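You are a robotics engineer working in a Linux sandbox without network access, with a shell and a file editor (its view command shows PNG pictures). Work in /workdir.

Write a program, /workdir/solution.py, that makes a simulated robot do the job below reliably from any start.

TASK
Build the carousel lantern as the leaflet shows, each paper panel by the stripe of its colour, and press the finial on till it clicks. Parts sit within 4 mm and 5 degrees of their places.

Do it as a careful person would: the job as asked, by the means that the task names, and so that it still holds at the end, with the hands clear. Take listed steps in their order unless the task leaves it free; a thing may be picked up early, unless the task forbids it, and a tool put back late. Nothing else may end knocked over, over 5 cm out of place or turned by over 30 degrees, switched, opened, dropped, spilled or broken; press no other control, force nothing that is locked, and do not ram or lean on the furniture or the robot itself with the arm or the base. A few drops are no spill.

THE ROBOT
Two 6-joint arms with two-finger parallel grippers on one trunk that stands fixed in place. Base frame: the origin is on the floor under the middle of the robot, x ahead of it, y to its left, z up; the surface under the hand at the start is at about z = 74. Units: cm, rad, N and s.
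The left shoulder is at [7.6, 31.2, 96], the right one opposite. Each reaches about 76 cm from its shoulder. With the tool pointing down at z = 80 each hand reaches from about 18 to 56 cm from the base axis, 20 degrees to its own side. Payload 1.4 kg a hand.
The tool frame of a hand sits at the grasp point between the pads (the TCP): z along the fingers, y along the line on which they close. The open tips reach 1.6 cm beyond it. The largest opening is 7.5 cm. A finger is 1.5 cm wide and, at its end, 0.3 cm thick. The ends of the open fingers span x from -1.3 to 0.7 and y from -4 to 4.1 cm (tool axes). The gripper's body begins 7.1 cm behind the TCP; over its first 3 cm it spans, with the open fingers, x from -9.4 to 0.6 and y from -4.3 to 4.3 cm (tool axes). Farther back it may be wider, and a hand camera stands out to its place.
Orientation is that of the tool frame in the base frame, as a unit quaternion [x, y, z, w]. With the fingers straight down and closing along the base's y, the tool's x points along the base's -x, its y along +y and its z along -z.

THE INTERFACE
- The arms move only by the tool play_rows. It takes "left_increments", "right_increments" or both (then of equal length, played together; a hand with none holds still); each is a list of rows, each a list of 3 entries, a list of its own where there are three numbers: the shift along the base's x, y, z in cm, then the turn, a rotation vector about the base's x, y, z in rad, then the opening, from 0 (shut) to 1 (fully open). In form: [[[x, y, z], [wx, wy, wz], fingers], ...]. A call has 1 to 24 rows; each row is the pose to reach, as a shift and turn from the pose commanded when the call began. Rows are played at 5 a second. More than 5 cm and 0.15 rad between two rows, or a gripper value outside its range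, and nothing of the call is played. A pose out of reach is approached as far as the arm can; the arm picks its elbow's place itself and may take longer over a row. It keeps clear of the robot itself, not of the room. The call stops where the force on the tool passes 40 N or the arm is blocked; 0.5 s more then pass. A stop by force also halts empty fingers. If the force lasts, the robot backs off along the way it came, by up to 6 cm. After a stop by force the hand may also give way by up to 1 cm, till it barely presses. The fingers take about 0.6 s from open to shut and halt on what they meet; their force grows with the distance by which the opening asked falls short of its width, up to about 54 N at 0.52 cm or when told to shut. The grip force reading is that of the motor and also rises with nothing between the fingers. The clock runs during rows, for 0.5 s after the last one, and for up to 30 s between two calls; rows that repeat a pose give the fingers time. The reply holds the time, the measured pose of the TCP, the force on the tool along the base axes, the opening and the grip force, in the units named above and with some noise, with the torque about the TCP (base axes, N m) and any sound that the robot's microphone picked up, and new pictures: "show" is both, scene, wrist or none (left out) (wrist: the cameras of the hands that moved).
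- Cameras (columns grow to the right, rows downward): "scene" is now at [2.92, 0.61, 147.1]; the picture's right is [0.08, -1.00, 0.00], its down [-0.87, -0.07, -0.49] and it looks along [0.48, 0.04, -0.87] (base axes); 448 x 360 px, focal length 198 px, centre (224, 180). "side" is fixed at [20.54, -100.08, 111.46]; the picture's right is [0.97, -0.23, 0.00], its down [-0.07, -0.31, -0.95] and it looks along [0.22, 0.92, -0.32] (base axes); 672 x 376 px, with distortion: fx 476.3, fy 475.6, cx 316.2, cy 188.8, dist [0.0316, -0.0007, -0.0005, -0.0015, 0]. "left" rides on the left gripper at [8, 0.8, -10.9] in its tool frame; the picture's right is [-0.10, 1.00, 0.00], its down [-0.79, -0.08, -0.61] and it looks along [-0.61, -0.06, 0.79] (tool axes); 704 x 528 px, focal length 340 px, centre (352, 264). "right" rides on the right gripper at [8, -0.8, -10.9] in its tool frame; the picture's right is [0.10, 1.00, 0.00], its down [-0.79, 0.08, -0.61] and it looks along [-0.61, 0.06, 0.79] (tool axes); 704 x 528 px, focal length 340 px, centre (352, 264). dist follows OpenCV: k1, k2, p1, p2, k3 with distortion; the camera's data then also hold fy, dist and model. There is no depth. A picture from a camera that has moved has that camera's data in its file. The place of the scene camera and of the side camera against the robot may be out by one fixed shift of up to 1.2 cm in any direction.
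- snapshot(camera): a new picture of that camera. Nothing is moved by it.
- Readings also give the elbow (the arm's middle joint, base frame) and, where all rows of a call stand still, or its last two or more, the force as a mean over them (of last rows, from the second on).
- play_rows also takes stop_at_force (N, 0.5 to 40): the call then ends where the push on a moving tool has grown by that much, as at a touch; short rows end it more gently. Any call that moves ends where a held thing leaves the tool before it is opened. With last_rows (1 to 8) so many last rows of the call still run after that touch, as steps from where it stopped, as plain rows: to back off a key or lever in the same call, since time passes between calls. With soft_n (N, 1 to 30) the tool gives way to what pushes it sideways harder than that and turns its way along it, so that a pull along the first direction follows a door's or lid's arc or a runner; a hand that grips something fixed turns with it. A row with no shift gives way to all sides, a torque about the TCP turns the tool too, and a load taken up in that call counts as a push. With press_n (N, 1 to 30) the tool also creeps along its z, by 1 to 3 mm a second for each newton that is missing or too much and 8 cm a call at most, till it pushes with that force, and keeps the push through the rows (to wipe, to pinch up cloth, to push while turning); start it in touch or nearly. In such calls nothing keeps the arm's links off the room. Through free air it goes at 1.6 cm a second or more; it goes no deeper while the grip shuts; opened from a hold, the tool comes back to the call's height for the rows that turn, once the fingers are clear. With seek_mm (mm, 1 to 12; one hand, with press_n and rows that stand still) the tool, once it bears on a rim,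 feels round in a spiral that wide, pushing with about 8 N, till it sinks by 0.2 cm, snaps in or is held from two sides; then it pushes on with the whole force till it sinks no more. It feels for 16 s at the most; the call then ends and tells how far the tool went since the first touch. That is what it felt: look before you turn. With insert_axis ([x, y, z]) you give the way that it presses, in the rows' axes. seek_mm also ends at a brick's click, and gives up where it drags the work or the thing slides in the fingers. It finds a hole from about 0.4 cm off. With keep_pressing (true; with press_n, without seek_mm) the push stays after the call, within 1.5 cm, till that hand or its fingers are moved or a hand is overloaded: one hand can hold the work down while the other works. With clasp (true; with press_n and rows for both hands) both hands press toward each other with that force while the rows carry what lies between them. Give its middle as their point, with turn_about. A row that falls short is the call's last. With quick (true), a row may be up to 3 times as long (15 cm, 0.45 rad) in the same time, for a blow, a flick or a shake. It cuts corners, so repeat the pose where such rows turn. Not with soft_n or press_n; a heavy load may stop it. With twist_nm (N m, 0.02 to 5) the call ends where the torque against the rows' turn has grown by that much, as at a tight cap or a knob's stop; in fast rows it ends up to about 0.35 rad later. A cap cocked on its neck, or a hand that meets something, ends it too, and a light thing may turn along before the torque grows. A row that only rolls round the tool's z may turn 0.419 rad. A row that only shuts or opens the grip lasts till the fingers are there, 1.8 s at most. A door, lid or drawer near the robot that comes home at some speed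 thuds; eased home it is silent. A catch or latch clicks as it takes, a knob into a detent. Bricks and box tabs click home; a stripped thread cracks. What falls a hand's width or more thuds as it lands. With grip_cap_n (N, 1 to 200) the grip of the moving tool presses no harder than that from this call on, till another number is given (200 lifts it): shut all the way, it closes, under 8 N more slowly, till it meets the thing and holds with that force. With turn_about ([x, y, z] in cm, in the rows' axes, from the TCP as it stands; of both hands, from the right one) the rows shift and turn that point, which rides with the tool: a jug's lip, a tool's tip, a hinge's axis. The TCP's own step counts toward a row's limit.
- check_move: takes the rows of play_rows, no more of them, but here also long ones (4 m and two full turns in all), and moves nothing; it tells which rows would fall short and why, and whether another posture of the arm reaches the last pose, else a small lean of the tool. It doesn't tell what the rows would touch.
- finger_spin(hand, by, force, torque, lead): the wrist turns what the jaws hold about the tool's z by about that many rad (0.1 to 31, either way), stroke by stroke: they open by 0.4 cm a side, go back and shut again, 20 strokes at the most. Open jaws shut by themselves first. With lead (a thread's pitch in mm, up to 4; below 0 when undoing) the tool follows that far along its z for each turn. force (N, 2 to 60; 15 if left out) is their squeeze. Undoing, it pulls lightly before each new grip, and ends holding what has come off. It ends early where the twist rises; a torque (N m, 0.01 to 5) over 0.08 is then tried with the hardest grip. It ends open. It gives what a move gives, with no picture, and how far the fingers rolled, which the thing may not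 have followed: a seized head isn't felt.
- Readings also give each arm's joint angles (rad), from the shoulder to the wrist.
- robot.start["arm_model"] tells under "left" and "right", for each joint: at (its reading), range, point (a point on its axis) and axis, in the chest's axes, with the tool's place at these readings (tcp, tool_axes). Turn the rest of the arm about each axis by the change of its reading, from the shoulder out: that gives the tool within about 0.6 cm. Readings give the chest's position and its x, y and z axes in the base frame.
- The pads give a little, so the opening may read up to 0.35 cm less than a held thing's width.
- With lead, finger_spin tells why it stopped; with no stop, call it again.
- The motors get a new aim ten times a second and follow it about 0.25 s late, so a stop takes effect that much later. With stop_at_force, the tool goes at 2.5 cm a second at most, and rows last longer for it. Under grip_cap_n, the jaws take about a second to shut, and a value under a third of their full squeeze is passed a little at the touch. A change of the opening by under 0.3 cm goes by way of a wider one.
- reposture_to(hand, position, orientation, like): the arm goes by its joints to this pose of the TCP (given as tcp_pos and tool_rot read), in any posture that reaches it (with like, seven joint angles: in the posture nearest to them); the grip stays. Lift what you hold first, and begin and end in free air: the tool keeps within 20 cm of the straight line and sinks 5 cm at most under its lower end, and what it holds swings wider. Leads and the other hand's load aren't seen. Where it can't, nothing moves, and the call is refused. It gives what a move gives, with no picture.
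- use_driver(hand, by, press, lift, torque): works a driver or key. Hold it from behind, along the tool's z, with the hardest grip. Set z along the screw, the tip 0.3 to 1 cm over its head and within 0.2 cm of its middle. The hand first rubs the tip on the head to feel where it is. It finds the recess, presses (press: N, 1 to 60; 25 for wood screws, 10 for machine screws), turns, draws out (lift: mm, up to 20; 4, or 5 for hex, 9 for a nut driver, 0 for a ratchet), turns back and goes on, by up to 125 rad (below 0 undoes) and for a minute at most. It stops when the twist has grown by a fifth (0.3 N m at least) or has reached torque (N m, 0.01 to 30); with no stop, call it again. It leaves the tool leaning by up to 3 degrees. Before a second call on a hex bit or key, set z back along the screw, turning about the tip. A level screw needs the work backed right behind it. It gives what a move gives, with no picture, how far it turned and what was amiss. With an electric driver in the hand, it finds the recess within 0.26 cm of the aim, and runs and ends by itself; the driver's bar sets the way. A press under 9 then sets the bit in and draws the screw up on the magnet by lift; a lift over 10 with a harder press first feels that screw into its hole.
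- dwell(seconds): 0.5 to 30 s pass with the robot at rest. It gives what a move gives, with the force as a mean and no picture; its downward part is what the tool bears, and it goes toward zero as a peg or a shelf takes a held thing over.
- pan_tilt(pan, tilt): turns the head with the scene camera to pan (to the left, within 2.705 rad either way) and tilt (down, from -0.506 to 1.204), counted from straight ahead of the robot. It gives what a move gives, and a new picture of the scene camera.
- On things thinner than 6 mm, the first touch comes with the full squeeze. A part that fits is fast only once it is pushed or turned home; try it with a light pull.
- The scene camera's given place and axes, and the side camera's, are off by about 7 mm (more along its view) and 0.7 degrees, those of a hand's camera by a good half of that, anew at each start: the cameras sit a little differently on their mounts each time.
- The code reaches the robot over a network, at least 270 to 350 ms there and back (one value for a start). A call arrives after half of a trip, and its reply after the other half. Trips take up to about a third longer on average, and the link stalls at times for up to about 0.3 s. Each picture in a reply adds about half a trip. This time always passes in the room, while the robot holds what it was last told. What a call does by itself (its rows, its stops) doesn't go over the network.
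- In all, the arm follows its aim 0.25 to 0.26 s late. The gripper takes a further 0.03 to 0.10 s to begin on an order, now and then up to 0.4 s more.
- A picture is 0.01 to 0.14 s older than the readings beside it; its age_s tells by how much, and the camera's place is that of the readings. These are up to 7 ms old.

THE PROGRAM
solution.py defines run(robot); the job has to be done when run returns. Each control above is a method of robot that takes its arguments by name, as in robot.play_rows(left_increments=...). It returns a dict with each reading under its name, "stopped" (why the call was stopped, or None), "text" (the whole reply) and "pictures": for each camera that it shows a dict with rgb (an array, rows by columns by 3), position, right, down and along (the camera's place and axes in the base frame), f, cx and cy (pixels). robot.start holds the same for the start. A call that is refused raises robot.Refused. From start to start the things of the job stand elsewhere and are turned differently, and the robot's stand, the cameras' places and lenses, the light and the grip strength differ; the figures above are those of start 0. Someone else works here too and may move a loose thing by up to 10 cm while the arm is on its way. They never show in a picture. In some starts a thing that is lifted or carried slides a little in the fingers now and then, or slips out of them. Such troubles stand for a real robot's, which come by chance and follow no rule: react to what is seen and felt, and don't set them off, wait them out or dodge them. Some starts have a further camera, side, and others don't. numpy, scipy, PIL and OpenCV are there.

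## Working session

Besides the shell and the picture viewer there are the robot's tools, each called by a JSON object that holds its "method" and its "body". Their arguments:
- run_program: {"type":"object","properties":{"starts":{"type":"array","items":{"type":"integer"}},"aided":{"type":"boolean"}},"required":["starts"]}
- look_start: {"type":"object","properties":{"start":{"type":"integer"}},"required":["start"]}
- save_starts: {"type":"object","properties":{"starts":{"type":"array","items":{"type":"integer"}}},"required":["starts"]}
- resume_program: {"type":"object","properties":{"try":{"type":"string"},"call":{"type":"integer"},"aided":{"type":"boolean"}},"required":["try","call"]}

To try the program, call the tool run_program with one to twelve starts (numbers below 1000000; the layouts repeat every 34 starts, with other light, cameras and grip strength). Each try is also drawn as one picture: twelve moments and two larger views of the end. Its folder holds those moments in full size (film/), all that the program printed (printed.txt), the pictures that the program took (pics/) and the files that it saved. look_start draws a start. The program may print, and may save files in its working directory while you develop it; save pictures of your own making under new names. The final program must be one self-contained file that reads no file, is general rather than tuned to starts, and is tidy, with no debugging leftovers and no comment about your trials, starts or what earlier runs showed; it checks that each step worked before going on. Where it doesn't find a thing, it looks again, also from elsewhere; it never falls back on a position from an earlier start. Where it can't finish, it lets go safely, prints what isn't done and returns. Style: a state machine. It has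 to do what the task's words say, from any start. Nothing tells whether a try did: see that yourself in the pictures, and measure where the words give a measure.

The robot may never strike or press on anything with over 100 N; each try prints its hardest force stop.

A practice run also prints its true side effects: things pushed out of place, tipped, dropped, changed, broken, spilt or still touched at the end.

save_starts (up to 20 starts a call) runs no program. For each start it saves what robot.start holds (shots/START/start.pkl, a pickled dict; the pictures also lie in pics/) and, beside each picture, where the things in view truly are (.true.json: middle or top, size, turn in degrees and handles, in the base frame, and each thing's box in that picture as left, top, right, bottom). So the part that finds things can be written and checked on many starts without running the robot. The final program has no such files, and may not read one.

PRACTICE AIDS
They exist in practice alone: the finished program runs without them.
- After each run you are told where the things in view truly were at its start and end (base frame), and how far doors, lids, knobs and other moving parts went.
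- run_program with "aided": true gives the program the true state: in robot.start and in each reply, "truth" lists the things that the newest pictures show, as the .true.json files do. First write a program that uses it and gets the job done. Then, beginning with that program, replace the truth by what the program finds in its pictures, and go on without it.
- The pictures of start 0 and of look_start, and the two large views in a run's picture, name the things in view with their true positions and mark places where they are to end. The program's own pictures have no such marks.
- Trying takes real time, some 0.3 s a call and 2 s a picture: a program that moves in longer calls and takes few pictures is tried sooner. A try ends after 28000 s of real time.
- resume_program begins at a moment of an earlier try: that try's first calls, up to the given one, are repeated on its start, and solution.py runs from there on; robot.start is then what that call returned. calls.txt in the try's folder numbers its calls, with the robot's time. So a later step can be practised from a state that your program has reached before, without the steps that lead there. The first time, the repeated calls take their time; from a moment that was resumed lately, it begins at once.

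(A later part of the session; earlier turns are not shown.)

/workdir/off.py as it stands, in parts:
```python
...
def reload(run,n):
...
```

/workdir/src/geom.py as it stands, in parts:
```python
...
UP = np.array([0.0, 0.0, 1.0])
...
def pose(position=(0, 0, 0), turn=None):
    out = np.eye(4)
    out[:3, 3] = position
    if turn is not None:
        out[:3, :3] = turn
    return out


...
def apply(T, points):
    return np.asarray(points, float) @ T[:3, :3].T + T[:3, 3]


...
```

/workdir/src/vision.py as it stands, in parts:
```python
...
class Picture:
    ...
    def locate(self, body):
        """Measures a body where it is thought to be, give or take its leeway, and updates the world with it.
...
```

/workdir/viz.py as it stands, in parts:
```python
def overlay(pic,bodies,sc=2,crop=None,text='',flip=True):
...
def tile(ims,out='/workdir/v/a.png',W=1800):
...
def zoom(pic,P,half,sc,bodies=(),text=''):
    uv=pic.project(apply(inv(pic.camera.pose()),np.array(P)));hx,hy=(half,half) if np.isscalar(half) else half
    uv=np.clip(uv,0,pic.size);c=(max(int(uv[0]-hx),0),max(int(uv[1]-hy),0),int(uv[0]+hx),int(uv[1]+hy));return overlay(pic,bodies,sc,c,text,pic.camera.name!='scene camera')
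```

View /workdir/v/a.png

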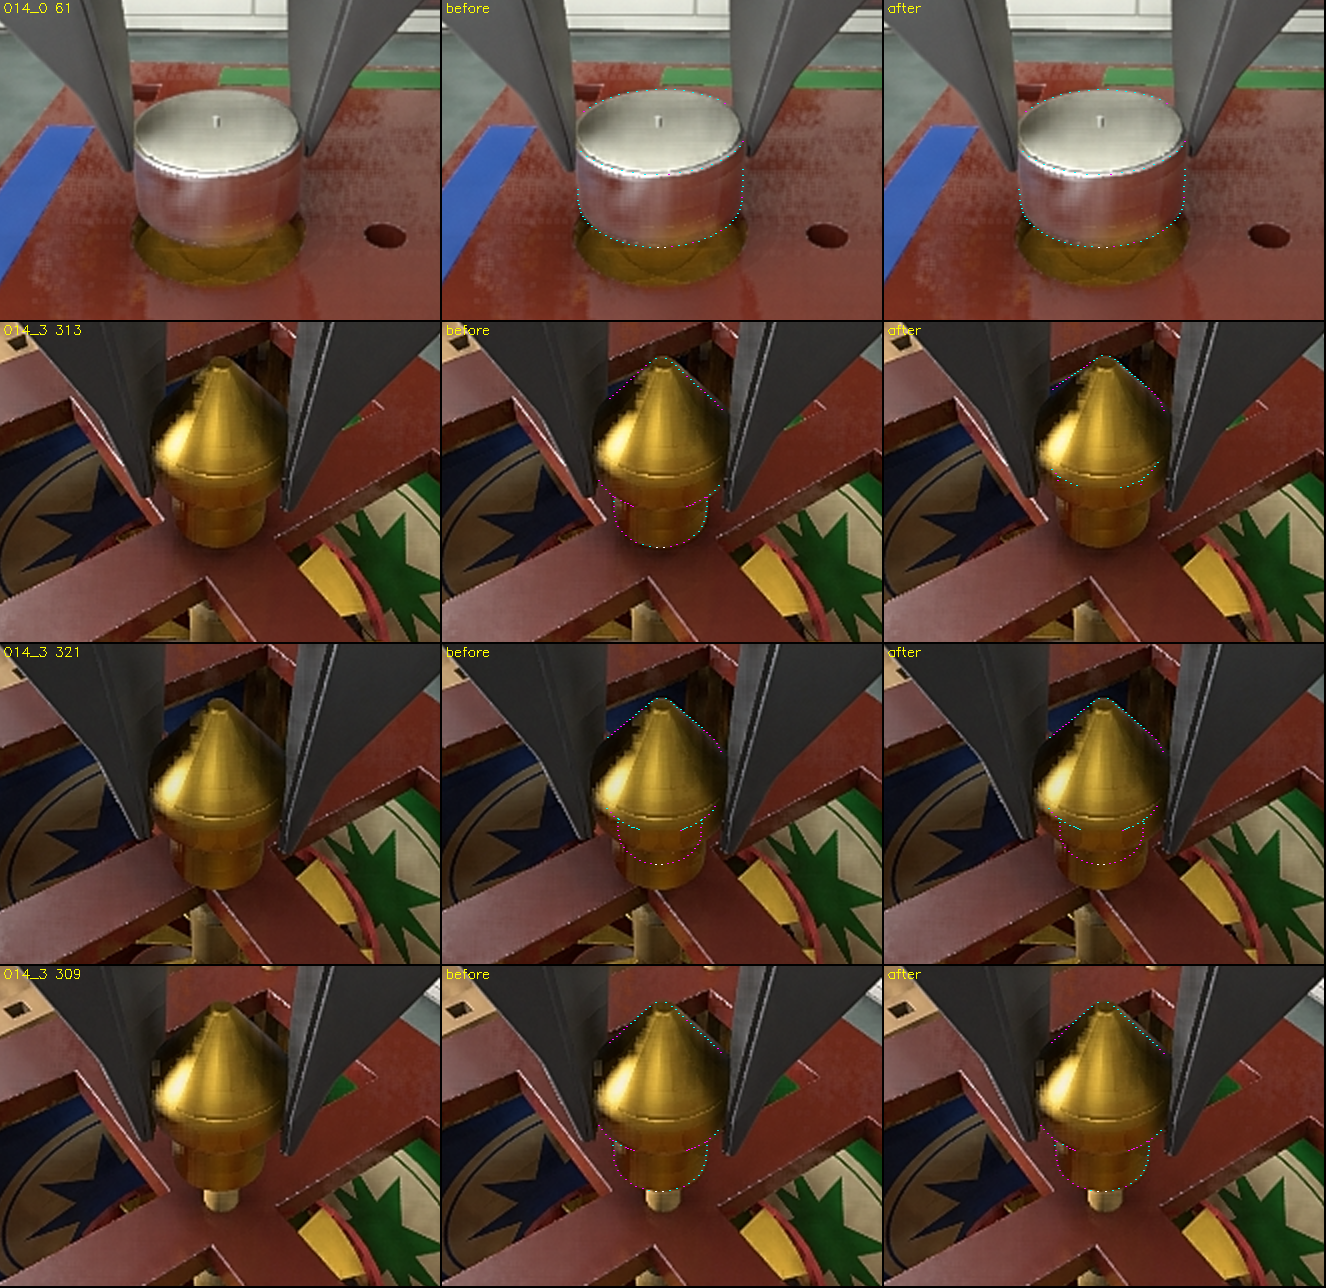

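```bash
cd /workdir; export OMP_NUM_THREADS=1 OPENBLAS_NUM_THREADS=1; for s in 1 2 4 5 12; do echo == $s; awk '/== TAKE finial/{f=1} f' runs/014_start$s/log.txt | grep -E "PIC|finial" | awk '/PIC/{p=$3" "$4;next} {printf "%s |", p; for(i=2;i<=NF;i++) printf " %s",$i; print ""}' | cut -c1-150 | head -24; done
```

```text
== 1
 | == TAKE finial cpu 130.72
281 right | see finial 0.77 chi 1 len 173 mm[0.3 -0.2 0.1] deg[-0.1 -0.2 0.3]
282 right | see finial 0.76 chi 1 len 258 mm[0.1 0.2 0.0] deg[-0.1 -0.1 1.1]
282 right | grip finial 2.60 59.10
283 right | see finial 0.86 chi 5 len 196 mm[-0.3 -0.7 1.1] deg[-0.1 -1.3 -0.6]
284 right | see finial 0.93 chi 1 len 194 mm[-0.8 -0.1 1.0] deg[0.0 -0.4 -0.4]
284 right | == BRING finial cpu 131.29
286 right | see finial 0.62 chi 0 len 191 mm[-0.3 0.1 -0.1] deg[-0.2 0.5 0.1]
287 right | see finial 0.68 chi 3 len 191 mm[0.0 -0.1 -0.1] deg[-0.3 0.1 -0.2]
288 left | see finial 0.93 chi 8 len 90 mm[1.0 0.1 -1.1] deg[-0.0 0.5 -1.2]
288 left | == FIT finial cpu 133.55
289 right | see finial 0.62 chi 8 len 187 mm[-0.0 -0.1 0.0] deg[-0.0 0.1 1.6]
290 left | see finial 0.79 chi 3 len 89 mm[-0.1 -0.0 0.1] deg[0.0 -0.0 0.1]
291 right | see finial 0.68 chi 4 len 187 mm[-0.0 -0.0 -0.0] deg[-0.1 0.1 -0.1]
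292 left | see finial 0.83 chi 0 len 88 mm[0.0 0.0 -0.0] deg[-0.0 0.0 0.7]
293 right | see finial 0.63 chi 4 len 193 mm[0.0 -0.0 -0.0] deg[0.0 -0.0 -0.2]
294 left | see finial 0.89 chi 1 len 90 mm[0.0 0.0 -0.0] deg[-0.0 -0.0 -0.0]
294 left | >> FIT plain finial mm[0.1 -0.4 -7.4] deg[-0.5 1.8 3.4] [0. 0.3]
294 left | == SEAT finial cpu 134.83
295 right | see finial 0.52 chi 1 len 187 mm[0.0 -0.0 0.0] deg[0.0 -0.0 -0.9]
296 left | see finial 0.91 chi 1 len 91 mm[-0.0 0.0 0.0] deg[0.0 -0.0 -0.0]
296 left | >> SEAT finial mm[0.5 0.3 1.8] deg[-0.0 -0.6 -0.9] 0.06 0.18 [8.2 4.9 3.3]
296 left | == CLICK finial cpu 135.30
296 left | == RELEASE finial cpu 135.30
== 2
 | == TAKE finial cpu 115.16
344 right | see finial 0.69 chi 6 len 149 mm[0.1 0.5 0.5] deg[0.1 0.2 -0.5]
345 right | see finial 0.62 chi 3 len 176 mm[-1.0 -1.0 -0.8] deg[0.6 0.5 0.2]
346 right | see finial 0.74 chi 5 len 248 mm[-0.4 1.2 -0.3] deg[0.5 -0.1 0.5]
346 right | grip finial 2.62 52.10
347 right | see finial 0.83 chi 1 len 182 mm[0.8 -0.3 0.5] deg[0.6 -0.4 0.0]
348 right | see finial 0.81 chi 1 len 184 mm[-0.6 -0.3 1.0] deg[0.6 -0.7 0.2]
348 right | == BRING finial cpu 116.00
350 right | see finial 0.58 chi 1 len 179 mm[-0.1 -0.2 0.6] deg[0.4 -1.3 -0.2]
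351 right | see finial 0.62 chi 1 len 185 mm[-0.3 -0.2 0.4] deg[0.1 -0.2 -0.0]
352 left | see finial 0.81 chi 20 len 106 mm[1.1 0.7 -2.0] deg[-1.0 1.4 -0.5]
352 left | == FIT finial cpu 118.93
353 right | see finial 0.48 chi 7 len 182 mm[-0.1 -0.0 0.0] deg[-0.2 0.1 0.1]
354 left | see finial 0.62 chi 2 len 99 mm[-0.1 -0.1 0.1] deg[-0.0 0.0 -0.0]
355 right | see finial 0.47 chi 1 len 181 mm[-0.0 -0.0 0.0] deg[-0.0 -0.0 -0.0]
356 left | see finial 0.53 chi 2 len 102 mm[-0.0 -0.0 -0.0] deg[-0.1 0.1 0.2]
357 right | see finial 0.56 chi 3 len 184 mm[-0.0 -0.0 -0.0] deg[-0.1 0.0 0.4]
358 left | see finial 0.68 chi 2 len 93 mm[-0.0 -0.0 -0.0] deg[-0.0 0.0 0.0]
358 left | >> FIT plain finial mm[-0.1 -0.3 -2.6] deg[-1.3 0.8 0.8] [0. 0.7]
358 left | == FIT finial cpu 120.70
359 right | see finial 0.45 chi 4 len 178 mm[-0.0 -0.0 -0.0] deg[-0.1 -0.0 0.4]
360 left | see finial 0.62 chi 1 len 101 mm[-0.0 -0.0 -0.0] deg[-0.0 0.0 0.0]
361 right | see finial 0.48 chi 0 len 181 mm[0.0 -0.0 0.0] deg[0.0 -0.0 0.4]
362 left | see finial 0.55 chi 10 len 104 mm[0.3 0.1 0.2] deg[-0.0 -0.0 -0.3]
== 4
 | == TAKE finial cpu 146.33
394 right | see finial 0.63 chi 10 len 126 mm[0.1 0.5 0.5] deg[-0.3 -0.1 0.5]
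395 right | see finial 0.79 chi 1 len 214 mm[0.0 -0.3 -0.1] deg[0.6 0.3 -0.5]
396 right | see finial 0.86 chi 1 len 266 mm[-0.0 0.5 0.3] deg[0.1 -0.1 0.5]
396 right | grip finial 2.59 57.10
397 right | see finial 0.78 chi 2 len 202 mm[-0.3 0.6 0.5] deg[0.9 -0.8 -0.9]
398 right | see finial 0.81 chi 0 len 205 mm[-0.4 -0.3 0.5] deg[0.5 -1.0 -0.1]
398 right | == BRING finial cpu 147.04
400 right | see finial 0.75 chi 0 len 206 mm[-0.1 -0.2 0.2] deg[0.7 -0.9 1.1]
401 right | see finial 0.74 chi 0 len 208 mm[-0.1 -0.1 0.1] deg[0.2 -0.2 0.1]
402 left | see finial 0.85 chi 10 len 61 mm[0.7 0.5 -0.9] deg[-1.1 1.5 2.0]
402 left | == FIT finial cpu 149.39
403 right | see finial 0.69 chi 2 len 207 mm[-0.0 -0.0 0.0] deg[0.1 -0.2 -0.7]
404 left | see finial 0.89 chi 2 len 62 mm[-0.0 0.0 -0.1] deg[-0.1 0.2 0.3]
405 right | see finial 0.68 chi 1 len 202 mm[-0.0 -0.0 0.0] deg[0.0 -0.0 -0.0]
406 left | see finial 0.79 chi 2 len 59 mm[-0.0 0.0 -0.1] deg[-0.1 0.1 0.1]
407 right | see finial 0.65 chi 1 len 204 mm[0.0 0.0 0.0] deg[0.0 -0.1 -0.9]
408 left | see finial 0.87 chi 3 len 60 mm[0.0 0.0 -0.1] deg[-0.1 0.1 0.0]
409 right | see finial 0.67 chi 1 len 203 mm[0.0 0.0 0.0] deg[0.0 -0.1 -0.0]
410 left | see finial 0.86 chi 2 len 61 mm[0.0 0.1 -0.1] deg[-0.1 0.1 -0.0]
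410 left | >> FIT plain finial mm[-0.2 0.3 -1.0] deg[-0.8 0.4 -0.6] [0. 0.9]
410 left | == FIT finial cpu 150.81
411 right | see finial 0.70 chi 3 len 204 mm[-0.0 0.0 0.0] deg[0.1 -0.0 -0.9]
412 left | see finial 0.82 chi 3 len 59 mm[0.0 0.1 -0.1] deg[-0.1 0.1 0.2]
== 5
 | == TAKE finial cpu 136.48
414 right | see finial 0.72 chi 2 len 170 mm[0.4 0.3 0.4] deg[-0.1 -0.3 -0.2]
415 right | see finial 0.74 chi 2 len 211 mm[0.2 0.4 0.1] deg[0.2 0.1 -0.4]
415 right | grip finial 2.60 55.70
416 right | see finial 0.68 chi 5 len 169 mm[0.3 1.1 0.6] deg[1.7 -1.4 0.7]
417 right | see finial 0.76 chi 0 len 190 mm[-0.2 -0.0 -0.1] deg[0.6 0.4 2.3]
417 right | == BRING finial cpu 137.03
419 right | see finial 0.87 chi 2 len 199 mm[-0.7 -0.8 0.8] deg[-0.2 -0.8 1.2]
420 right | see finial 0.88 chi 1 len 197 mm[-0.2 -0.2 0.2] deg[0.3 -0.5 0.6]
421 left | see finial 0.49 chi 14 len 85 mm[0.8 0.7 -0.9] deg[-0.7 0.8 -1.8]
421 left | == FIT finial cpu 138.84
422 right | see finial 0.77 chi 2 len 198 mm[-0.0 -0.0 0.1] deg[0.2 -0.2 0.3]
423 left | see finial 0.65 chi 8 len 73 mm[0.2 0.3 -0.3] deg[-0.3 0.3 -0.7]
424 right | see finial 0.81 chi 2 len 195 mm[-0.0 -0.0 0.0] deg[0.0 -0.1 0.1]
426 right | see finial 0.72 chi 2 len 194 mm[-0.0 -0.0 0.0] deg[0.1 -0.1 0.1]
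427 left | see finial 0.65 chi 3 len 64 mm[0.0 0.1 -0.1] deg[-0.1 0.1 -0.3]
427 left | >> FIT plain finial mm[-0.1 -0.2 -1.1] deg[-0.1 0.7 -0.7] [0. 0.9]
427 left | == FIT finial cpu 139.87
428 right | see finial 0.74 chi 2 len 199 mm[-0.0 -0.0 0.0] deg[0.1 -0.1 0.2]
429 left | see finial 0.57 chi 1 len 70 mm[0.0 0.0 -0.0] deg[0.0 -0.0 0.1]
430 right | see finial 0.81 chi 2 len 195 mm[-0.0 -0.0 0.0] deg[0.0 -0.0 0.0]
431 left | see finial 0.67 chi 9 len 75 mm[0.0 0.1 -0.0] deg[-0.2 0.2 -0.5]
432 right | see finial 0.52 chi 15 len 190 mm[0.0 -0.0 -0.0] deg[-0.0 -0.0 -0.1]
433 left | see finial 0.46 chi 6 len 74 mm[0.0 0.1 -0.1] deg[-0.1 0.1 -0.3]
== 12
 | == TAKE finial cpu 145.12
392 right | see finial 0.75 chi 4 len 188 mm[0.6 -1.0 -1.0] deg[0.3 0.1 0.5]
393 right | see finial 0.73 chi 1 len 188 mm[0.2 0.8 0.2] deg[0.5 0.1 -0.2]
394 right | see finial 0.74 chi 0 len 267 mm[-0.1 0.0 0.1] deg[0.1 0.1 -1.7]
394 right | grip finial 2.63 50.80
395 right | see finial 0.91 chi 5 len 196 mm[0.6 0.5 1.7] deg[0.5 -1.6 1.1]
396 right | see finial 0.93 chi 1 len 191 mm[-0.8 -0.2 0.9] deg[0.1 -0.6 -0.7]
396 right | == BRING finial cpu 145.92
398 right | see finial 0.49 chi 0 len 191 mm[0.0 -0.0 -0.0] deg[-0.2 -0.2 0.1]
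399 right | see finial 0.46 chi 0 len 190 mm[0.1 0.0 -0.1] deg[-0.0 -0.0 -0.0]
400 left | == FIT finial cpu 149.03
401 right | see finial 0.41 chi 21 len 191 mm[0.3 0.0 -0.5] deg[-0.1 0.5 0.7]
403 right | see finial 0.48 chi 3 len 190 mm[0.1 0.0 -0.1] deg[-0.1 0.2 0.6]
405 right | see finial 0.44 chi 2 len 193 mm[0.1 -0.0 -0.2] deg[-0.1 0.2 -0.7]
406 left | >> FIT plain finial mm[-0.8 -0.3 -4.3] deg[-0.6 1.8 1.8] [0.1 0.6]
406 left | == SEAT finial cpu 150.52
407 right | MISS finial 0.34 chi 7 len 196
408 left | >> SEAT finial mm[-0.7 0.9 0.9] deg[-0.2 -0.3 1.0] 0.11 0.09 [5.1 4.8 3.2]
408 left | == CLICK finial cpu 151.51
408 left | == RELEASE finial cpu 151.51
408 left | == CHECK finial cpu 151.52
409 right | MISS finial 0.37 chi 2 len 203
409 right | guess finial []
409 right | guess finial []
```

```bash
cd /workdir; export OMP_NUM_THREADS=1 OPENBLAS_NUM_THREADS=1; cat > t23.py <<'E'
exec(open('off.py').read())
ims=[]
for run,n in (('014_1',282),('014_1',284),('014_1',288),('014_2',352),('014_2',355),('014_12',396),('014_12',401),('014_12',400),('014_4',402),('014_5',421)):
    pic,B=reload(run,n)
    b=B['finial'];pic.locate(b)
    P=apply(b.pose(),2*UP)
    ims.append(zoom(pic,P,(55,70),3.2,[b],f'{run} {n}'))
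tile(ims,W=1800)
E
python t23.py
```

```text
(no output)
```

View /workdir/v/a.png

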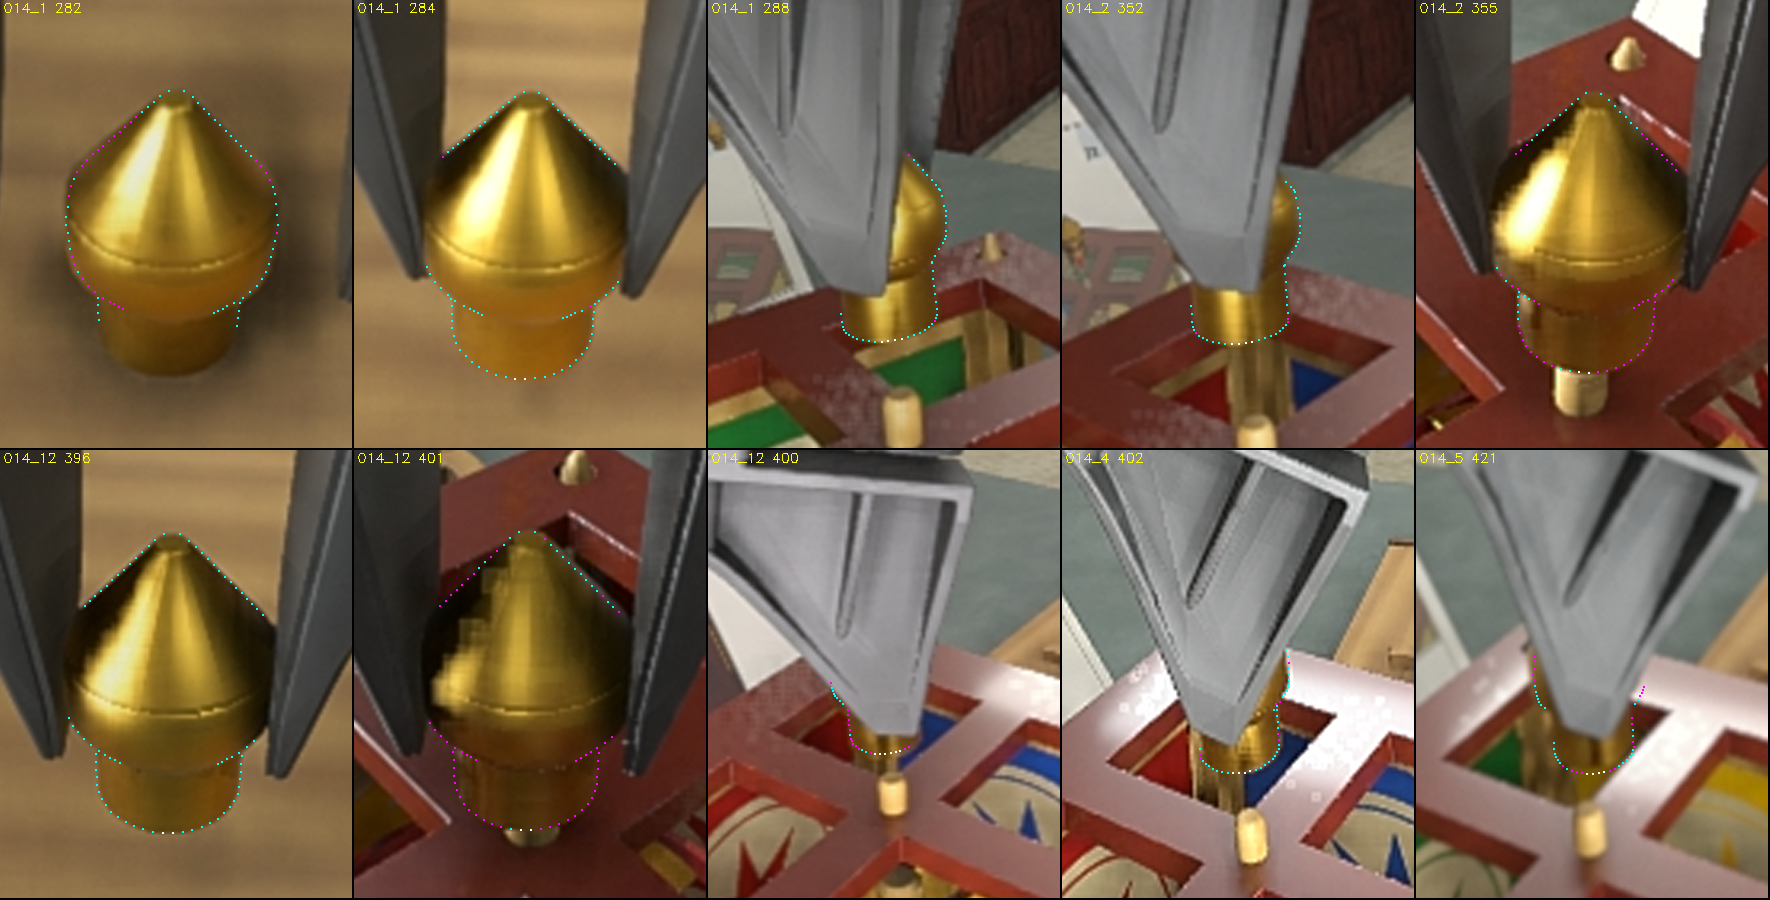

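```bash
cd /workdir; for s in 0 1 2 3 4 5 7 10 12 14 18 23; do awk -v s=$s '/ == /{st=$3} /PIC/{p=$3" "$4;next} /see /{for(i=1;i<=NF;i++) if($i=="chi" && $(i+1)>120){printf "%s %s %s |", s, st, p; for(j=3;j<=NF;j++) printf " %s",$j; print ""}} /TROUBLE Changed/{print s, $0}' runs/014_start$s/log.txt; done | cut -c1-150 | awk '{k=$1; c[k]++; if(c[k]<22) print}'
```

```text
0 SURVEY 5 right | tray 0.93 chi 1159 len 212 mm[-0.4 -8.5 -0.1] deg[0.0 -0.0 -0.1]
0 FIT 61 left | tea light 1 0.83 chi 110024 len 193 mm[5.3 7.2 41.9] deg[21.6 -2.8 -0.0]
0 FIT 63 left | tea light 1 0.76 chi 229 len 190 mm[-0.0 0.2 -1.1] deg[0.9 0.2 -0.1]
0 FIT 65 left | tea light 1 0.76 chi 536 len 196 mm[0.3 0.7 1.6] deg[-2.8 0.3 0.1]
0 FIT 69 left | tea light 1 0.77 chi 376 len 200 mm[-0.1 -0.3 -1.1] deg[-0.7 0.1 0.1]
1 SEAT 56 left | spindle 0.64 chi 128 len 234 mm[-0.7 -0.1 1.6] deg[0.0 2.1 -0.0]
1 FIT 101 right | base 0.68 chi 1399 len 140 mm[19.5 7.5 0.1] deg[0.0 -0.1 0.0]
1  410 TROUBLE Changed('the base has moved')
1  415 TROUBLE Changed('the base has moved')
1  417 TROUBLE Changed('the base has moved')
1 BRING 106 left | base 0.87 chi 479 len 850 mm[-21.9 -31.2 0.1] deg[-0.0 0.2 0.4]
1  424 TROUBLE Changed('the base has moved')
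1 FIT 118 right | base 0.83 chi 1843 len 148 mm[16.7 22.7 0.2] deg[0.0 -0.1 1.7]
1  459 TROUBLE Changed('the base has moved')
1 BRING 121 left | base 0.74 chi 406 len 745 mm[-16.3 -21.3 0.1] deg[0.0 0.0 -1.4]
1  468 TROUBLE Changed('the base has moved')
1 TAKE 195 right | green panel 0.80 chi 329 len 207 mm[-2.2 0.6 -0.6] deg[-0.3 -0.2 2.9]
1 FIT 202 right | green panel 0.88 chi 1372 len 219 mm[-2.8 -3.3 -0.7] deg[-0.2 -0.0 2.7]
1 FIT 203 left | green panel 0.89 chi 133 len 1012 mm[1.9 2.2 0.0] deg[0.2 0.3 -1.8]
1 SEAT 213 left | base 0.75 chi 153 len 1228 mm[-1.8 0.2 0.2] deg[0.0 -0.0 -0.2]
1 FIT 238 left | red panel 0.71 chi 607 len 261 mm[0.0 0.5 -0.1] deg[0.3 -0.2 -0.3]
1 TAKE 252 left | blue panel 0.82 chi 607 len 476 mm[-0.7 -1.4 1.4] deg[0.4 1.4 -0.0]
2 BRING 41 left | tea light 2 0.84 chi 147 len 265 mm[1.0 -1.6 -1.6] deg[-2.4 -2.0 0.1]
2 FIT 53 left | tea light 2 0.65 chi 134 len 266 mm[0.3 -0.9 0.4] deg[-1.8 -0.8 -0.2]
2 BRING 179 right | post 4 0.86 chi 123 len 439 mm[-3.5 0.2 1.4] deg[0.0 2.2 0.1]
2 FIT 334 right | top frame 0.95 chi 935 len 2156 mm[0.1 -0.1 0.5] deg[-0.3 -1.0 -0.1]
3 BRING 126 left | post 3 0.85 chi 175 len 398 mm[-0.1 -2.0 -1.6] deg[-1.4 0.1 0.0]
3 FIT 130 left | post 3 0.73 chi 295 len 375 mm[-0.1 -1.8 -2.1] deg[-1.0 0.1 0.1]
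3 FIT 251 left | yellow panel 0.70 chi 192 len 459 mm[0.8 1.4 -0.7] deg[0.2 -0.1 0.1]
3 FIT 253 left | yellow panel 0.66 chi 2100 len 429 mm[-0.3 -4.9 1.5] deg[-2.4 0.0 0.3]
3 FIT 255 left | yellow panel 0.66 chi 453 len 408 mm[0.4 -1.2 0.8] deg[-0.9 -0.2 0.1]
3 SEAT 265 left | yellow panel 0.77 chi 248 len 478 mm[-0.3 0.5 0.4] deg[0.0 0.0 -0.2]
3 SEAT 267 left | yellow panel 0.69 chi 150 len 212 mm[0.5 0.2 -0.4] deg[-0.3 0.1 0.0]
3 FIT 313 right | finial 0.65 chi 1895 len 128 mm[8.0 11.3 -8.3] deg[2.6 -1.3 0.1]
3 SEAT 321 right | finial 0.68 chi 299 len 132 mm[4.3 6.1 -5.8] deg[0.4 -0.4 0.3]
3 FIT 337 right | finial 0.63 chi 1064 len 186 mm[5.0 0.2 -4.2] deg[0.5 -3.0 -1.0]
3 FIT 371 right | finial 0.63 chi 149 len 188 mm[-0.1 2.0 0.2] deg[1.3 -0.1 -0.3]
4 FIT 32 left | tea light 2 0.82 chi 286 len 288 mm[-0.5 0.5 0.5] deg[3.2 1.3 0.5]
4 FIT 59 left | tea light 1 0.82 chi 640 len 188 mm[-0.1 -0.0 -0.7] deg[-0.0 -1.6 0.1]
4 FIT 61 left | tea light 1 0.81 chi 369 len 289 mm[0.6 0.0 0.4] deg[0.2 1.2 -0.2]
4 FIT 65 left | tea light 1 0.87 chi 407 len 172 mm[0.5 0.1 -1.1] deg[0.2 -1.7 -0.0]
4 SEAT 67 left | tea light 1 0.82 chi 126 len 171 mm[0.4 -0.1 -0.2] deg[-0.0 2.2 -0.0]
4 BRING 269 left | red panel 0.98 chi 652 len 792 mm[-0.0 -0.2 7.8] deg[1.0 -0.1 0.2]
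4 FIT 277 left | base 0.71 chi 226 len 1324 mm[-2.6 0.6 -0.3] deg[0.0 -0.0 0.8]
4 FIT 279 left | base 0.88 chi 154 len 1389 mm[2.4 -0.4 0.2] deg[0.0 0.0 -0.7]
4 SEAT 284 right | red panel 0.86 chi 2502 len 199 mm[3.6 6.0 -1.9] deg[1.2 0.0 3.6]
4 SEAT 285 left | red panel 0.99 chi 468 len 860 mm[-2.4 -8.2 1.8] deg[-1.1 0.1 -3.2]
4 CHECK 292 right | base 0.78 chi 804 len 2178 mm[-1.7 2.7 0.4] deg[-0.1 0.1 -1.9]
4 FIT 303 left | blue panel 0.80 chi 215 len 289 mm[-0.4 0.6 0.0] deg[-0.1 0.2 -0.3]
4 FIT 313 left | blue panel 0.76 chi 123 len 301 mm[-0.5 -0.6 0.1] deg[-0.0 0.2 -0.3]
4 SEAT 322 right | base 0.82 chi 170 len 724 mm[-1.5 1.5 0.0] deg[-0.0 0.0 0.2]
4 BRING 333 right | yellow panel 0.86 chi 225 len 1133 mm[0.5 6.3 -0.5] deg[-0.1 -0.1 -0.0]
4 FIT 344 left | yellow panel 0.76 chi 141 len 425 mm[0.1 -0.4 0.4] deg[-0.2 -0.1 -0.1]
4 SEAT 347 right | base 0.74 chi 228 len 380 mm[-1.1 0.2 0.1] deg[-0.0 -0.0 -0.8]
4 SEAT 349 right | base 0.68 chi 288 len 394 mm[-1.7 -0.3 0.1] deg[-0.0 0.0 -0.7]
4 SEAT 390 right | top frame 0.88 chi 152 len 2154 mm[-0.0 0.1 -0.1] deg[-0.2 0.1 0.1]
4 CHECK 393 left | top frame 0.95 chi 124 len 1670 mm[2.2 -1.4 -1.2] deg[0.1 -0.0 -0.3]
4 SEAT 417 right | top frame 0.94 chi 187 len 2495 mm[0.6 -0.6 1.3] deg[-0.5 -0.1 0.2]
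5  183 TROUBLE Changed('the tea light 1 has slid in the fingers')
5  186 TROUBLE Changed('the tea light 1 has slid in the fingers')
5 FIT 63 left | tea light 1 0.67 chi 208 len 210 mm[-0.6 1.1 -0.8] deg[2.2 2.0 0.2]
5 BRING 133 right | tray 0.83 chi 154 len 104 mm[0.0 2.8 -0.4] deg[0.1 0.0 -0.2]
5 BRING 277 left | green panel 0.99 chi 485 len 925 mm[1.4 -12.7 -7.1] deg[-2.4 -0.5 -0.2]
5 FIT 281 left | green panel 0.95 chi 139 len 897 mm[1.3 -3.5 -1.9] deg[-0.7 -0.5 0.1]
5 FIT 285 left | base 0.73 chi 1175 len 1543 mm[-2.8 -2.3 0.4] deg[-0.0 -0.1 1.4]
5 FIT 285 left | green panel 0.98 chi 176 len 880 mm[2.8 -12.8 0.5] deg[-4.0 -0.7 0.6]
5 1344 TROUBLE Changed('the top frame has slid in the fingers')
5 SEAT 434 right | top frame 0.92 chi 240 len 2461 mm[1.8 0.1 0.7] deg[0.2 0.2 0.7]
7 FIT 23 right | tea light 2 0.63 chi 144 len 169 mm[0.1 0.1 -0.3] deg[1.9 -0.5 -0.0]
7 FIT 64 left | tea light 1 0.81 chi 132 len 266 mm[1.4 1.1 -0.7] deg[1.6 -1.5 0.1]
7 FIT 72 left | tea light 1 0.83 chi 507 len 163 mm[7.3 7.7 -3.0] deg[-2.4 -0.9 1.0]
7 FIT 77 right | tea light 1 0.88 chi 344 len 120 mm[-8.1 -6.6 2.9] deg[-1.6 4.1 0.6]
7 FIT 103 right | spindle 0.62 chi 241 len 357 mm[-0.4 -0.3 0.8] deg[0.5 1.3 -0.2]
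7 FIND 138 left | post 1 0.76 chi 143 len 786 mm[-1.9 0.4 -1.7] deg[6.4 -1.8 -10.7]
7 TAKE 141 left | post 1 0.90 chi 212 len 291 mm[9.2 1.9 -5.4] deg[0.4 0.6 1.1]
7 PASS_ON 143 left | post 1 0.69 chi 148 len 318 mm[0.0 -0.7 -0.3] deg[-0.2 -0.9 -0.1]
7 BRING 151 left | post 1 0.95 chi 192 len 362 mm[3.2 -0.0 0.8] deg[-0.0 -1.4 0.0]
7 BRING 165 right | rack 0.88 chi 266 len 2944 mm[8.6 0.5 -0.3] deg[-0.0 0.0 -0.5]
7  647 TROUBLE Changed('the rack has moved')
7 BRING 187 left | post 3 0.90 chi 122 len 697 mm[-3.6 -0.0 1.1] deg[-0.0 2.0 0.1]
7 SEAT 240 right | base 0.74 chi 171 len 1200 mm[1.1 1.4 -0.0] deg[-0.2 -0.0 -0.5]
7 FIT 253 left | blue panel 0.66 chi 366 len 411 mm[-1.1 -1.7 -1.1] deg[-1.2 0.4 -0.5]
7 FIT 259 left | blue panel 0.75 chi 310 len 420 mm[-0.1 -0.1 -2.0] deg[-0.3 0.1 -0.0]
7 SEAT 286 right | blue panel 0.99 chi 265 len 562 mm[0.0 -0.7 3.4] deg[-0.1 0.1 -0.2]
7 SEAT 287 left | blue panel 0.72 chi 169 len 482 mm[-1.3 -1.5 -2.1] deg[-1.3 0.3 -0.5]
7 SEAT 288 right | blue panel 0.91 chi 268 len 440 mm[0.9 2.3 2.9] deg[1.5 -0.0 0.1]
7 SEAT 289 left | blue panel 0.78 chi 268 len 302 mm[-0.9 -3.5 -2.2] deg[-1.8 -0.0 -0.3]
7 SEAT 290 right | blue panel 0.92 chi 338 len 313 mm[0.8 5.0 1.8] deg[1.7 0.0 0.2]
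7 1260 TROUBLE Changed('the base has moved')
10 SURVEY 7 right | tray 0.84 chi 199 len 200 mm[-0.7 3.1 -0.1] deg[0.0 -0.0 -0.1]
10 TAKE 42 left | tea light 2 0.90 chi 281 len 231 mm[-1.2 5.2 2.3] deg[-1.8 2.6 0.5]
10 FIT 61 left | tea light 2 0.72 chi 190 len 296 mm[1.3 0.5 -0.9] deg[0.6 -1.7 -0.7]
10 BRING 320 left | post 3 0.89 chi 165 len 710 mm[-3.8 -0.1 -0.1] deg[-0.0 2.1 0.1]
10 FIT 341 right | post 4 0.85 chi 146 len 491 mm[-2.7 0.1 0.1] deg[0.0 1.9 0.0]
10 FIT 342 left | post 4 0.95 chi 151 len 300 mm[3.1 -0.1 -0.4] deg[-0.0 -2.0 0.1]
10 SEAT 462 left | blue panel 0.64 chi 10220 len 163 mm[0.3 -17.1 -3.4] deg[-3.7 0.2 -1.6]
10 SEAT 463 right | blue panel 0.90 chi 1276 len 455 mm[3.1 16.9 4.6] deg[3.6 -2.1 1.4]
10 SEAT 534 right | top frame 0.89 chi 584 len 2577 mm[1.8 -0.6 1.0] deg[0.0 -0.0 -1.1]
10 CHECK 536 right | top frame 0.93 chi 440 len 2518 mm[-1.4 1.0 -0.3] deg[-0.2 0.3 0.8]
12 SURVEY 3 left | tray 0.89 chi 195 len 333 mm[-0.0 -7.5 -0.0] deg[0.0 -0.0 0.0]
12 BRING 114 left | post 1 0.80 chi 407 len 743 mm[0.8 0.3 -2.9] deg[3.7 -0.9 -2.9]
12 FIT 117 right | post 1 0.76 chi 337 len 227 mm[0.0 -5.5 0.9] deg[-2.0 0.2 0.1]
12 FIT 118 left | post 1 0.64 chi 352 len 798 mm[0.3 5.7 -0.7] deg[2.0 -0.1 -0.0]
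12 FIT 123 right | post 1 0.68 chi 408 len 234 mm[0.1 -5.6 1.3] deg[-2.2 0.1 0.3]
12 FIT 124 left | post 1 0.72 chi 389 len 807 mm[-0.1 5.4 -1.8] deg[2.2 0.0 0.1]
12 FIT 125 right | post 1 0.78 chi 517 len 226 mm[-0.3 -5.7 1.4] deg[-2.2 -0.1 -0.2]
12 FIT 126 left | post 1 0.65 chi 496 len 799 mm[0.6 5.7 -1.0] deg[2.3 -0.1 0.2]
12 SEAT 243 right | base 0.90 chi 124 len 480 mm[3.5 -0.9 0.2] deg[-0.0 0.0 0.1]
12 FIT 261 left | blue panel 0.65 chi 267 len 296 mm[-0.4 -1.6 -0.1] deg[-0.3 0.1 -0.5]
12 CHECK 282 right | blue panel 0.97 chi 124 len 440 mm[3.5 -0.9 -4.1] deg[-1.1 -1.0 2.5]
12 SEAT 299 right | base 0.83 chi 128 len 320 mm[0.5 3.7 0.5] deg[-0.0 0.1 -0.0]
12 SEAT 303 right | base 0.71 chi 401 len 327 mm[-3.6 6.5 0.4] deg[-0.0 0.1 3.4]
12  976 TROUBLE Changed('the base has moved')
12 FIT 316 right | base 0.79 chi 329 len 349 mm[4.4 -5.4 0.0] deg[-0.0 -0.0 -3.8]
12 1014 TROUBLE Changed('the base has moved')
12 SEAT 331 right | base 0.67 chi 179 len 330 mm[3.4 3.9 0.0] deg[-0.0 0.0 -2.0]
12 1060 TROUBLE Changed('the base has moved')
12 SEAT 366 left | yellow panel 0.64 chi 161 len 544 mm[0.8 3.6 -0.9] deg[1.5 -0.1 0.7]
12 CHECK 409 right | top frame 0.94 chi 258 len 2330 mm[-0.6 0.9 -0.5] deg[0.1 0.0 1.2]
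14 FIND 15 right | tray 0.72 chi 169 len 368 mm[0.3 -2.5 0.0] deg[-0.0 -0.0 -0.1]
14 FIND 21 right | tray 0.96 chi 180 len 308 mm[0.4 -3.6 0.2] deg[-0.0 0.0 0.1]
14 FIND 33 right | tray 0.79 chi 593 len 328 mm[0.1 -4.0 0.0] deg[-0.0 -0.0 -0.2]
14 FIND 38 left | tray 0.88 chi 587 len 394 mm[-0.1 8.4 -0.0] deg[-0.0 -0.0 -0.0]
14 FIND 40 right | tray 0.89 chi 346 len 328 mm[-0.1 -7.8 -0.0] deg[0.0 0.0 0.0]
14 FIND 61 right | top frame 0.95 chi 470 len 2367 mm[-1.7 -3.2 0.8] deg[-0.3 -0.0 0.2]
14 FIND 78 right | top frame 0.94 chi 123 len 1423 mm[1.6 -0.7 2.9] deg[-0.3 -0.2 0.2]
14 FIT 444 left | red panel 0.89 chi 1465 len 207 mm[2.9 0.4 -1.9] deg[1.6 -0.1 -2.4]
14 FIT 445 right | red panel 0.98 chi 471 len 1021 mm[-3.7 -1.4 2.1] deg[-1.6 0.2 2.7]
14 SEAT 448 left | red panel 0.91 chi 866 len 202 mm[2.9 1.2 -0.1] deg[1.9 -0.1 -2.5]
14 SEAT 449 right | base 0.77 chi 161 len 1086 mm[1.1 0.4 -0.0] deg[0.0 -0.0 1.4]
14 SEAT 449 right | red panel 0.96 chi 209 len 943 mm[-3.4 -1.9 0.5] deg[-1.8 0.4 2.5]
14 SEAT 455 right | base 0.90 chi 122 len 1056 mm[-0.0 -0.7 0.0] deg[-0.0 -0.0 -0.7]
14 FIT 473 left | blue panel 0.66 chi 190 len 401 mm[0.3 0.8 -1.2] deg[0.9 -0.1 -0.1]
14 FIT 488 right | base 0.68 chi 140 len 478 mm[-0.6 2.0 0.1] deg[0.0 0.0 -0.1]
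14 SEAT 500 right | blue panel 0.75 chi 1055 len 319 mm[-8.9 8.1 8.7] deg[2.6 4.6 2.8]
14 SEAT 521 right | blue panel 0.95 chi 196 len 757 mm[0.7 1.3 5.1] deg[0.4 -0.3 0.0]
14 SEAT 522 left | blue panel 0.66 chi 142 len 341 mm[1.1 6.1 -0.7] deg[2.8 -0.2 -0.7]
14 SEAT 523 right | blue panel 0.95 chi 325 len 684 mm[-0.0 -8.3 0.8] deg[-3.1 0.2 0.5]
14 SEAT 525 right | blue panel 0.90 chi 164 len 711 mm[-1.5 4.6 -0.3] deg[0.8 0.3 0.7]
14 SEAT 549 left | yellow panel 0.63 chi 140 len 329 mm[0.3 1.9 -0.4] deg[0.7 -0.0 0.3]
18 TAKE 248 right | green panel 0.86 chi 131 len 210 mm[-1.6 -0.7 0.7] deg[-0.1 -0.0 1.3]
18 SEAT 270 left | green panel 0.98 chi 307 len 928 mm[-1.2 6.1 -1.9] deg[0.2 0.1 0.5]
18 BRING 315 left | blue panel 0.68 chi 162 len 422 mm[0.4 3.0 -0.5] deg[1.1 -0.1 0.3]
18 BRING 358 right | base 0.78 chi 126 len 601 mm[1.8 0.2 -0.3] deg[-0.1 -0.3 -0.9]
18 BRING 358 right | yellow panel 0.80 chi 695 len 1208 mm[-5.6 -26.4 -1.0] deg[-0.0 1.7 -0.7]
18 FIT 363 left | yellow panel 0.64 chi 336 len 320 mm[0.1 5.0 -1.4] deg[1.8 -0.2 -0.2]
18 SEAT 383 left | base 0.66 chi 314 len 243 mm[15.9 2.9 -0.2] deg[-0.1 -0.0 -0.9]
18 1387 TROUBLE Changed('the base has moved')
18 BRING 386 right | base 0.88 chi 193 len 657 mm[-17.6 -0.8 -0.5] deg[-0.0 0.0 1.7]
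18 1398 TROUBLE Changed('the base has moved')
18 BRING 388 left | yellow panel 0.62 chi 368 len 264 mm[-0.8 3.9 -1.0] deg[1.4 0.3 -0.2]
18 BRING 389 right | yellow panel 0.87 chi 219 len 1013 mm[1.3 -11.8 5.0] deg[-4.3 -0.1 0.4]
18 FIT 390 left | yellow panel 0.66 chi 133 len 235 mm[-0.0 9.0 -2.6] deg[3.7 -0.1 -0.3]
18 FIT 391 right | yellow panel 0.89 chi 126 len 1019 mm[0.4 -8.7 4.5] deg[-3.6 -0.1 0.1]
18 FIT 394 left | yellow panel 0.65 chi 179 len 229 mm[-0.0 11.1 -3.3] deg[4.1 -0.1 -0.2]
18 SEAT 396 left | base 0.67 chi 158 len 152 mm[16.5 -14.4 0.1] deg[-0.0 -0.0 8.3]
18 1424 TROUBLE Changed('the base has moved')
18 FIND 401 left | base 0.70 chi 146 len 811 mm[-16.3 19.6 1.0] deg[-0.1 -0.1 -7.8]
18 FIND 439 right | tray 0.72 chi 220 len 544 mm[-0.8 -1.8 -0.0] deg[0.0 0.0 -0.1]
18 FIND 456 right | tray 0.72 chi 173 len 536 mm[-0.6 -1.8 0.0] deg[-0.0 0.0 -0.0]
18 FIND 473 right | tray 0.71 chi 179 len 516 mm[-0.4 -1.8 0.0] deg[-0.0 0.0 0.0]
23 SEAT 235 right | base 0.66 chi 229 len 665 mm[-2.2 0.7 0.0] deg[-0.0 -0.0 0.7]
23 TAKE 307 left | yellow panel 0.64 chi 125 len 258 mm[-0.8 64.8 -4.9] deg[28.4 -0.0 -3.6]
23 FIND 344 left | tray 0.74 chi 1103 len 124 mm[-0.6 -64.7 0.3] deg[-0.0 0.0 0.2]
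23 FIND 350 left | tray 0.80 chi 214 len 110 mm[-1.1 37.9 -0.2] deg[0.0 -0.0 0.8]
23 FIND 351 left | tray 0.78 chi 167 len 1307 mm[1.8 26.1 -0.3] deg[0.0 -0.0 -1.1]
```

```bash
cd /workdir; export OMP_NUM_THREADS=1 OPENBLAS_NUM_THREADS=1; cat > t23.py <<'E'
exec(open('off.py').read())
def fixflags(pic,B):
    for b in B.values():
        if isinstance(b,Part) and isinstance(b.parent,Body):
            b.is_stowed=True
            b.is_snug=isinstance(b,(Post,Spindle,Bar))
def shot(run,n,names,sc=.85,crop=None,loc=False):
    pic,B=reload(run,n);fixflags(pic,B)
    bs=[B[k] for k in names]
    if loc: [pic.locate(b) for b in bs]
    return overlay(pic,bs,sc,crop,f'{run} {n}')
if __name__=='__main__':
  tile([shot('014_1',101,['base']),shot('014_18',383,['base','yellow panel']),shot('014_12',303,['base','yellow panel']),
  shot('014_3',253,['base','yellow panel']),shot('014_7',287,['base','blue panel']),shot('014_10',462,['base','blue panel']),
  shot('014_18',390,['base','yellow panel']),shot('014_1',202,['base','green panel']),shot('014_14',444,['base','red panel'])],W=1810)
E
python t23.py
```

```text
(no output)
```

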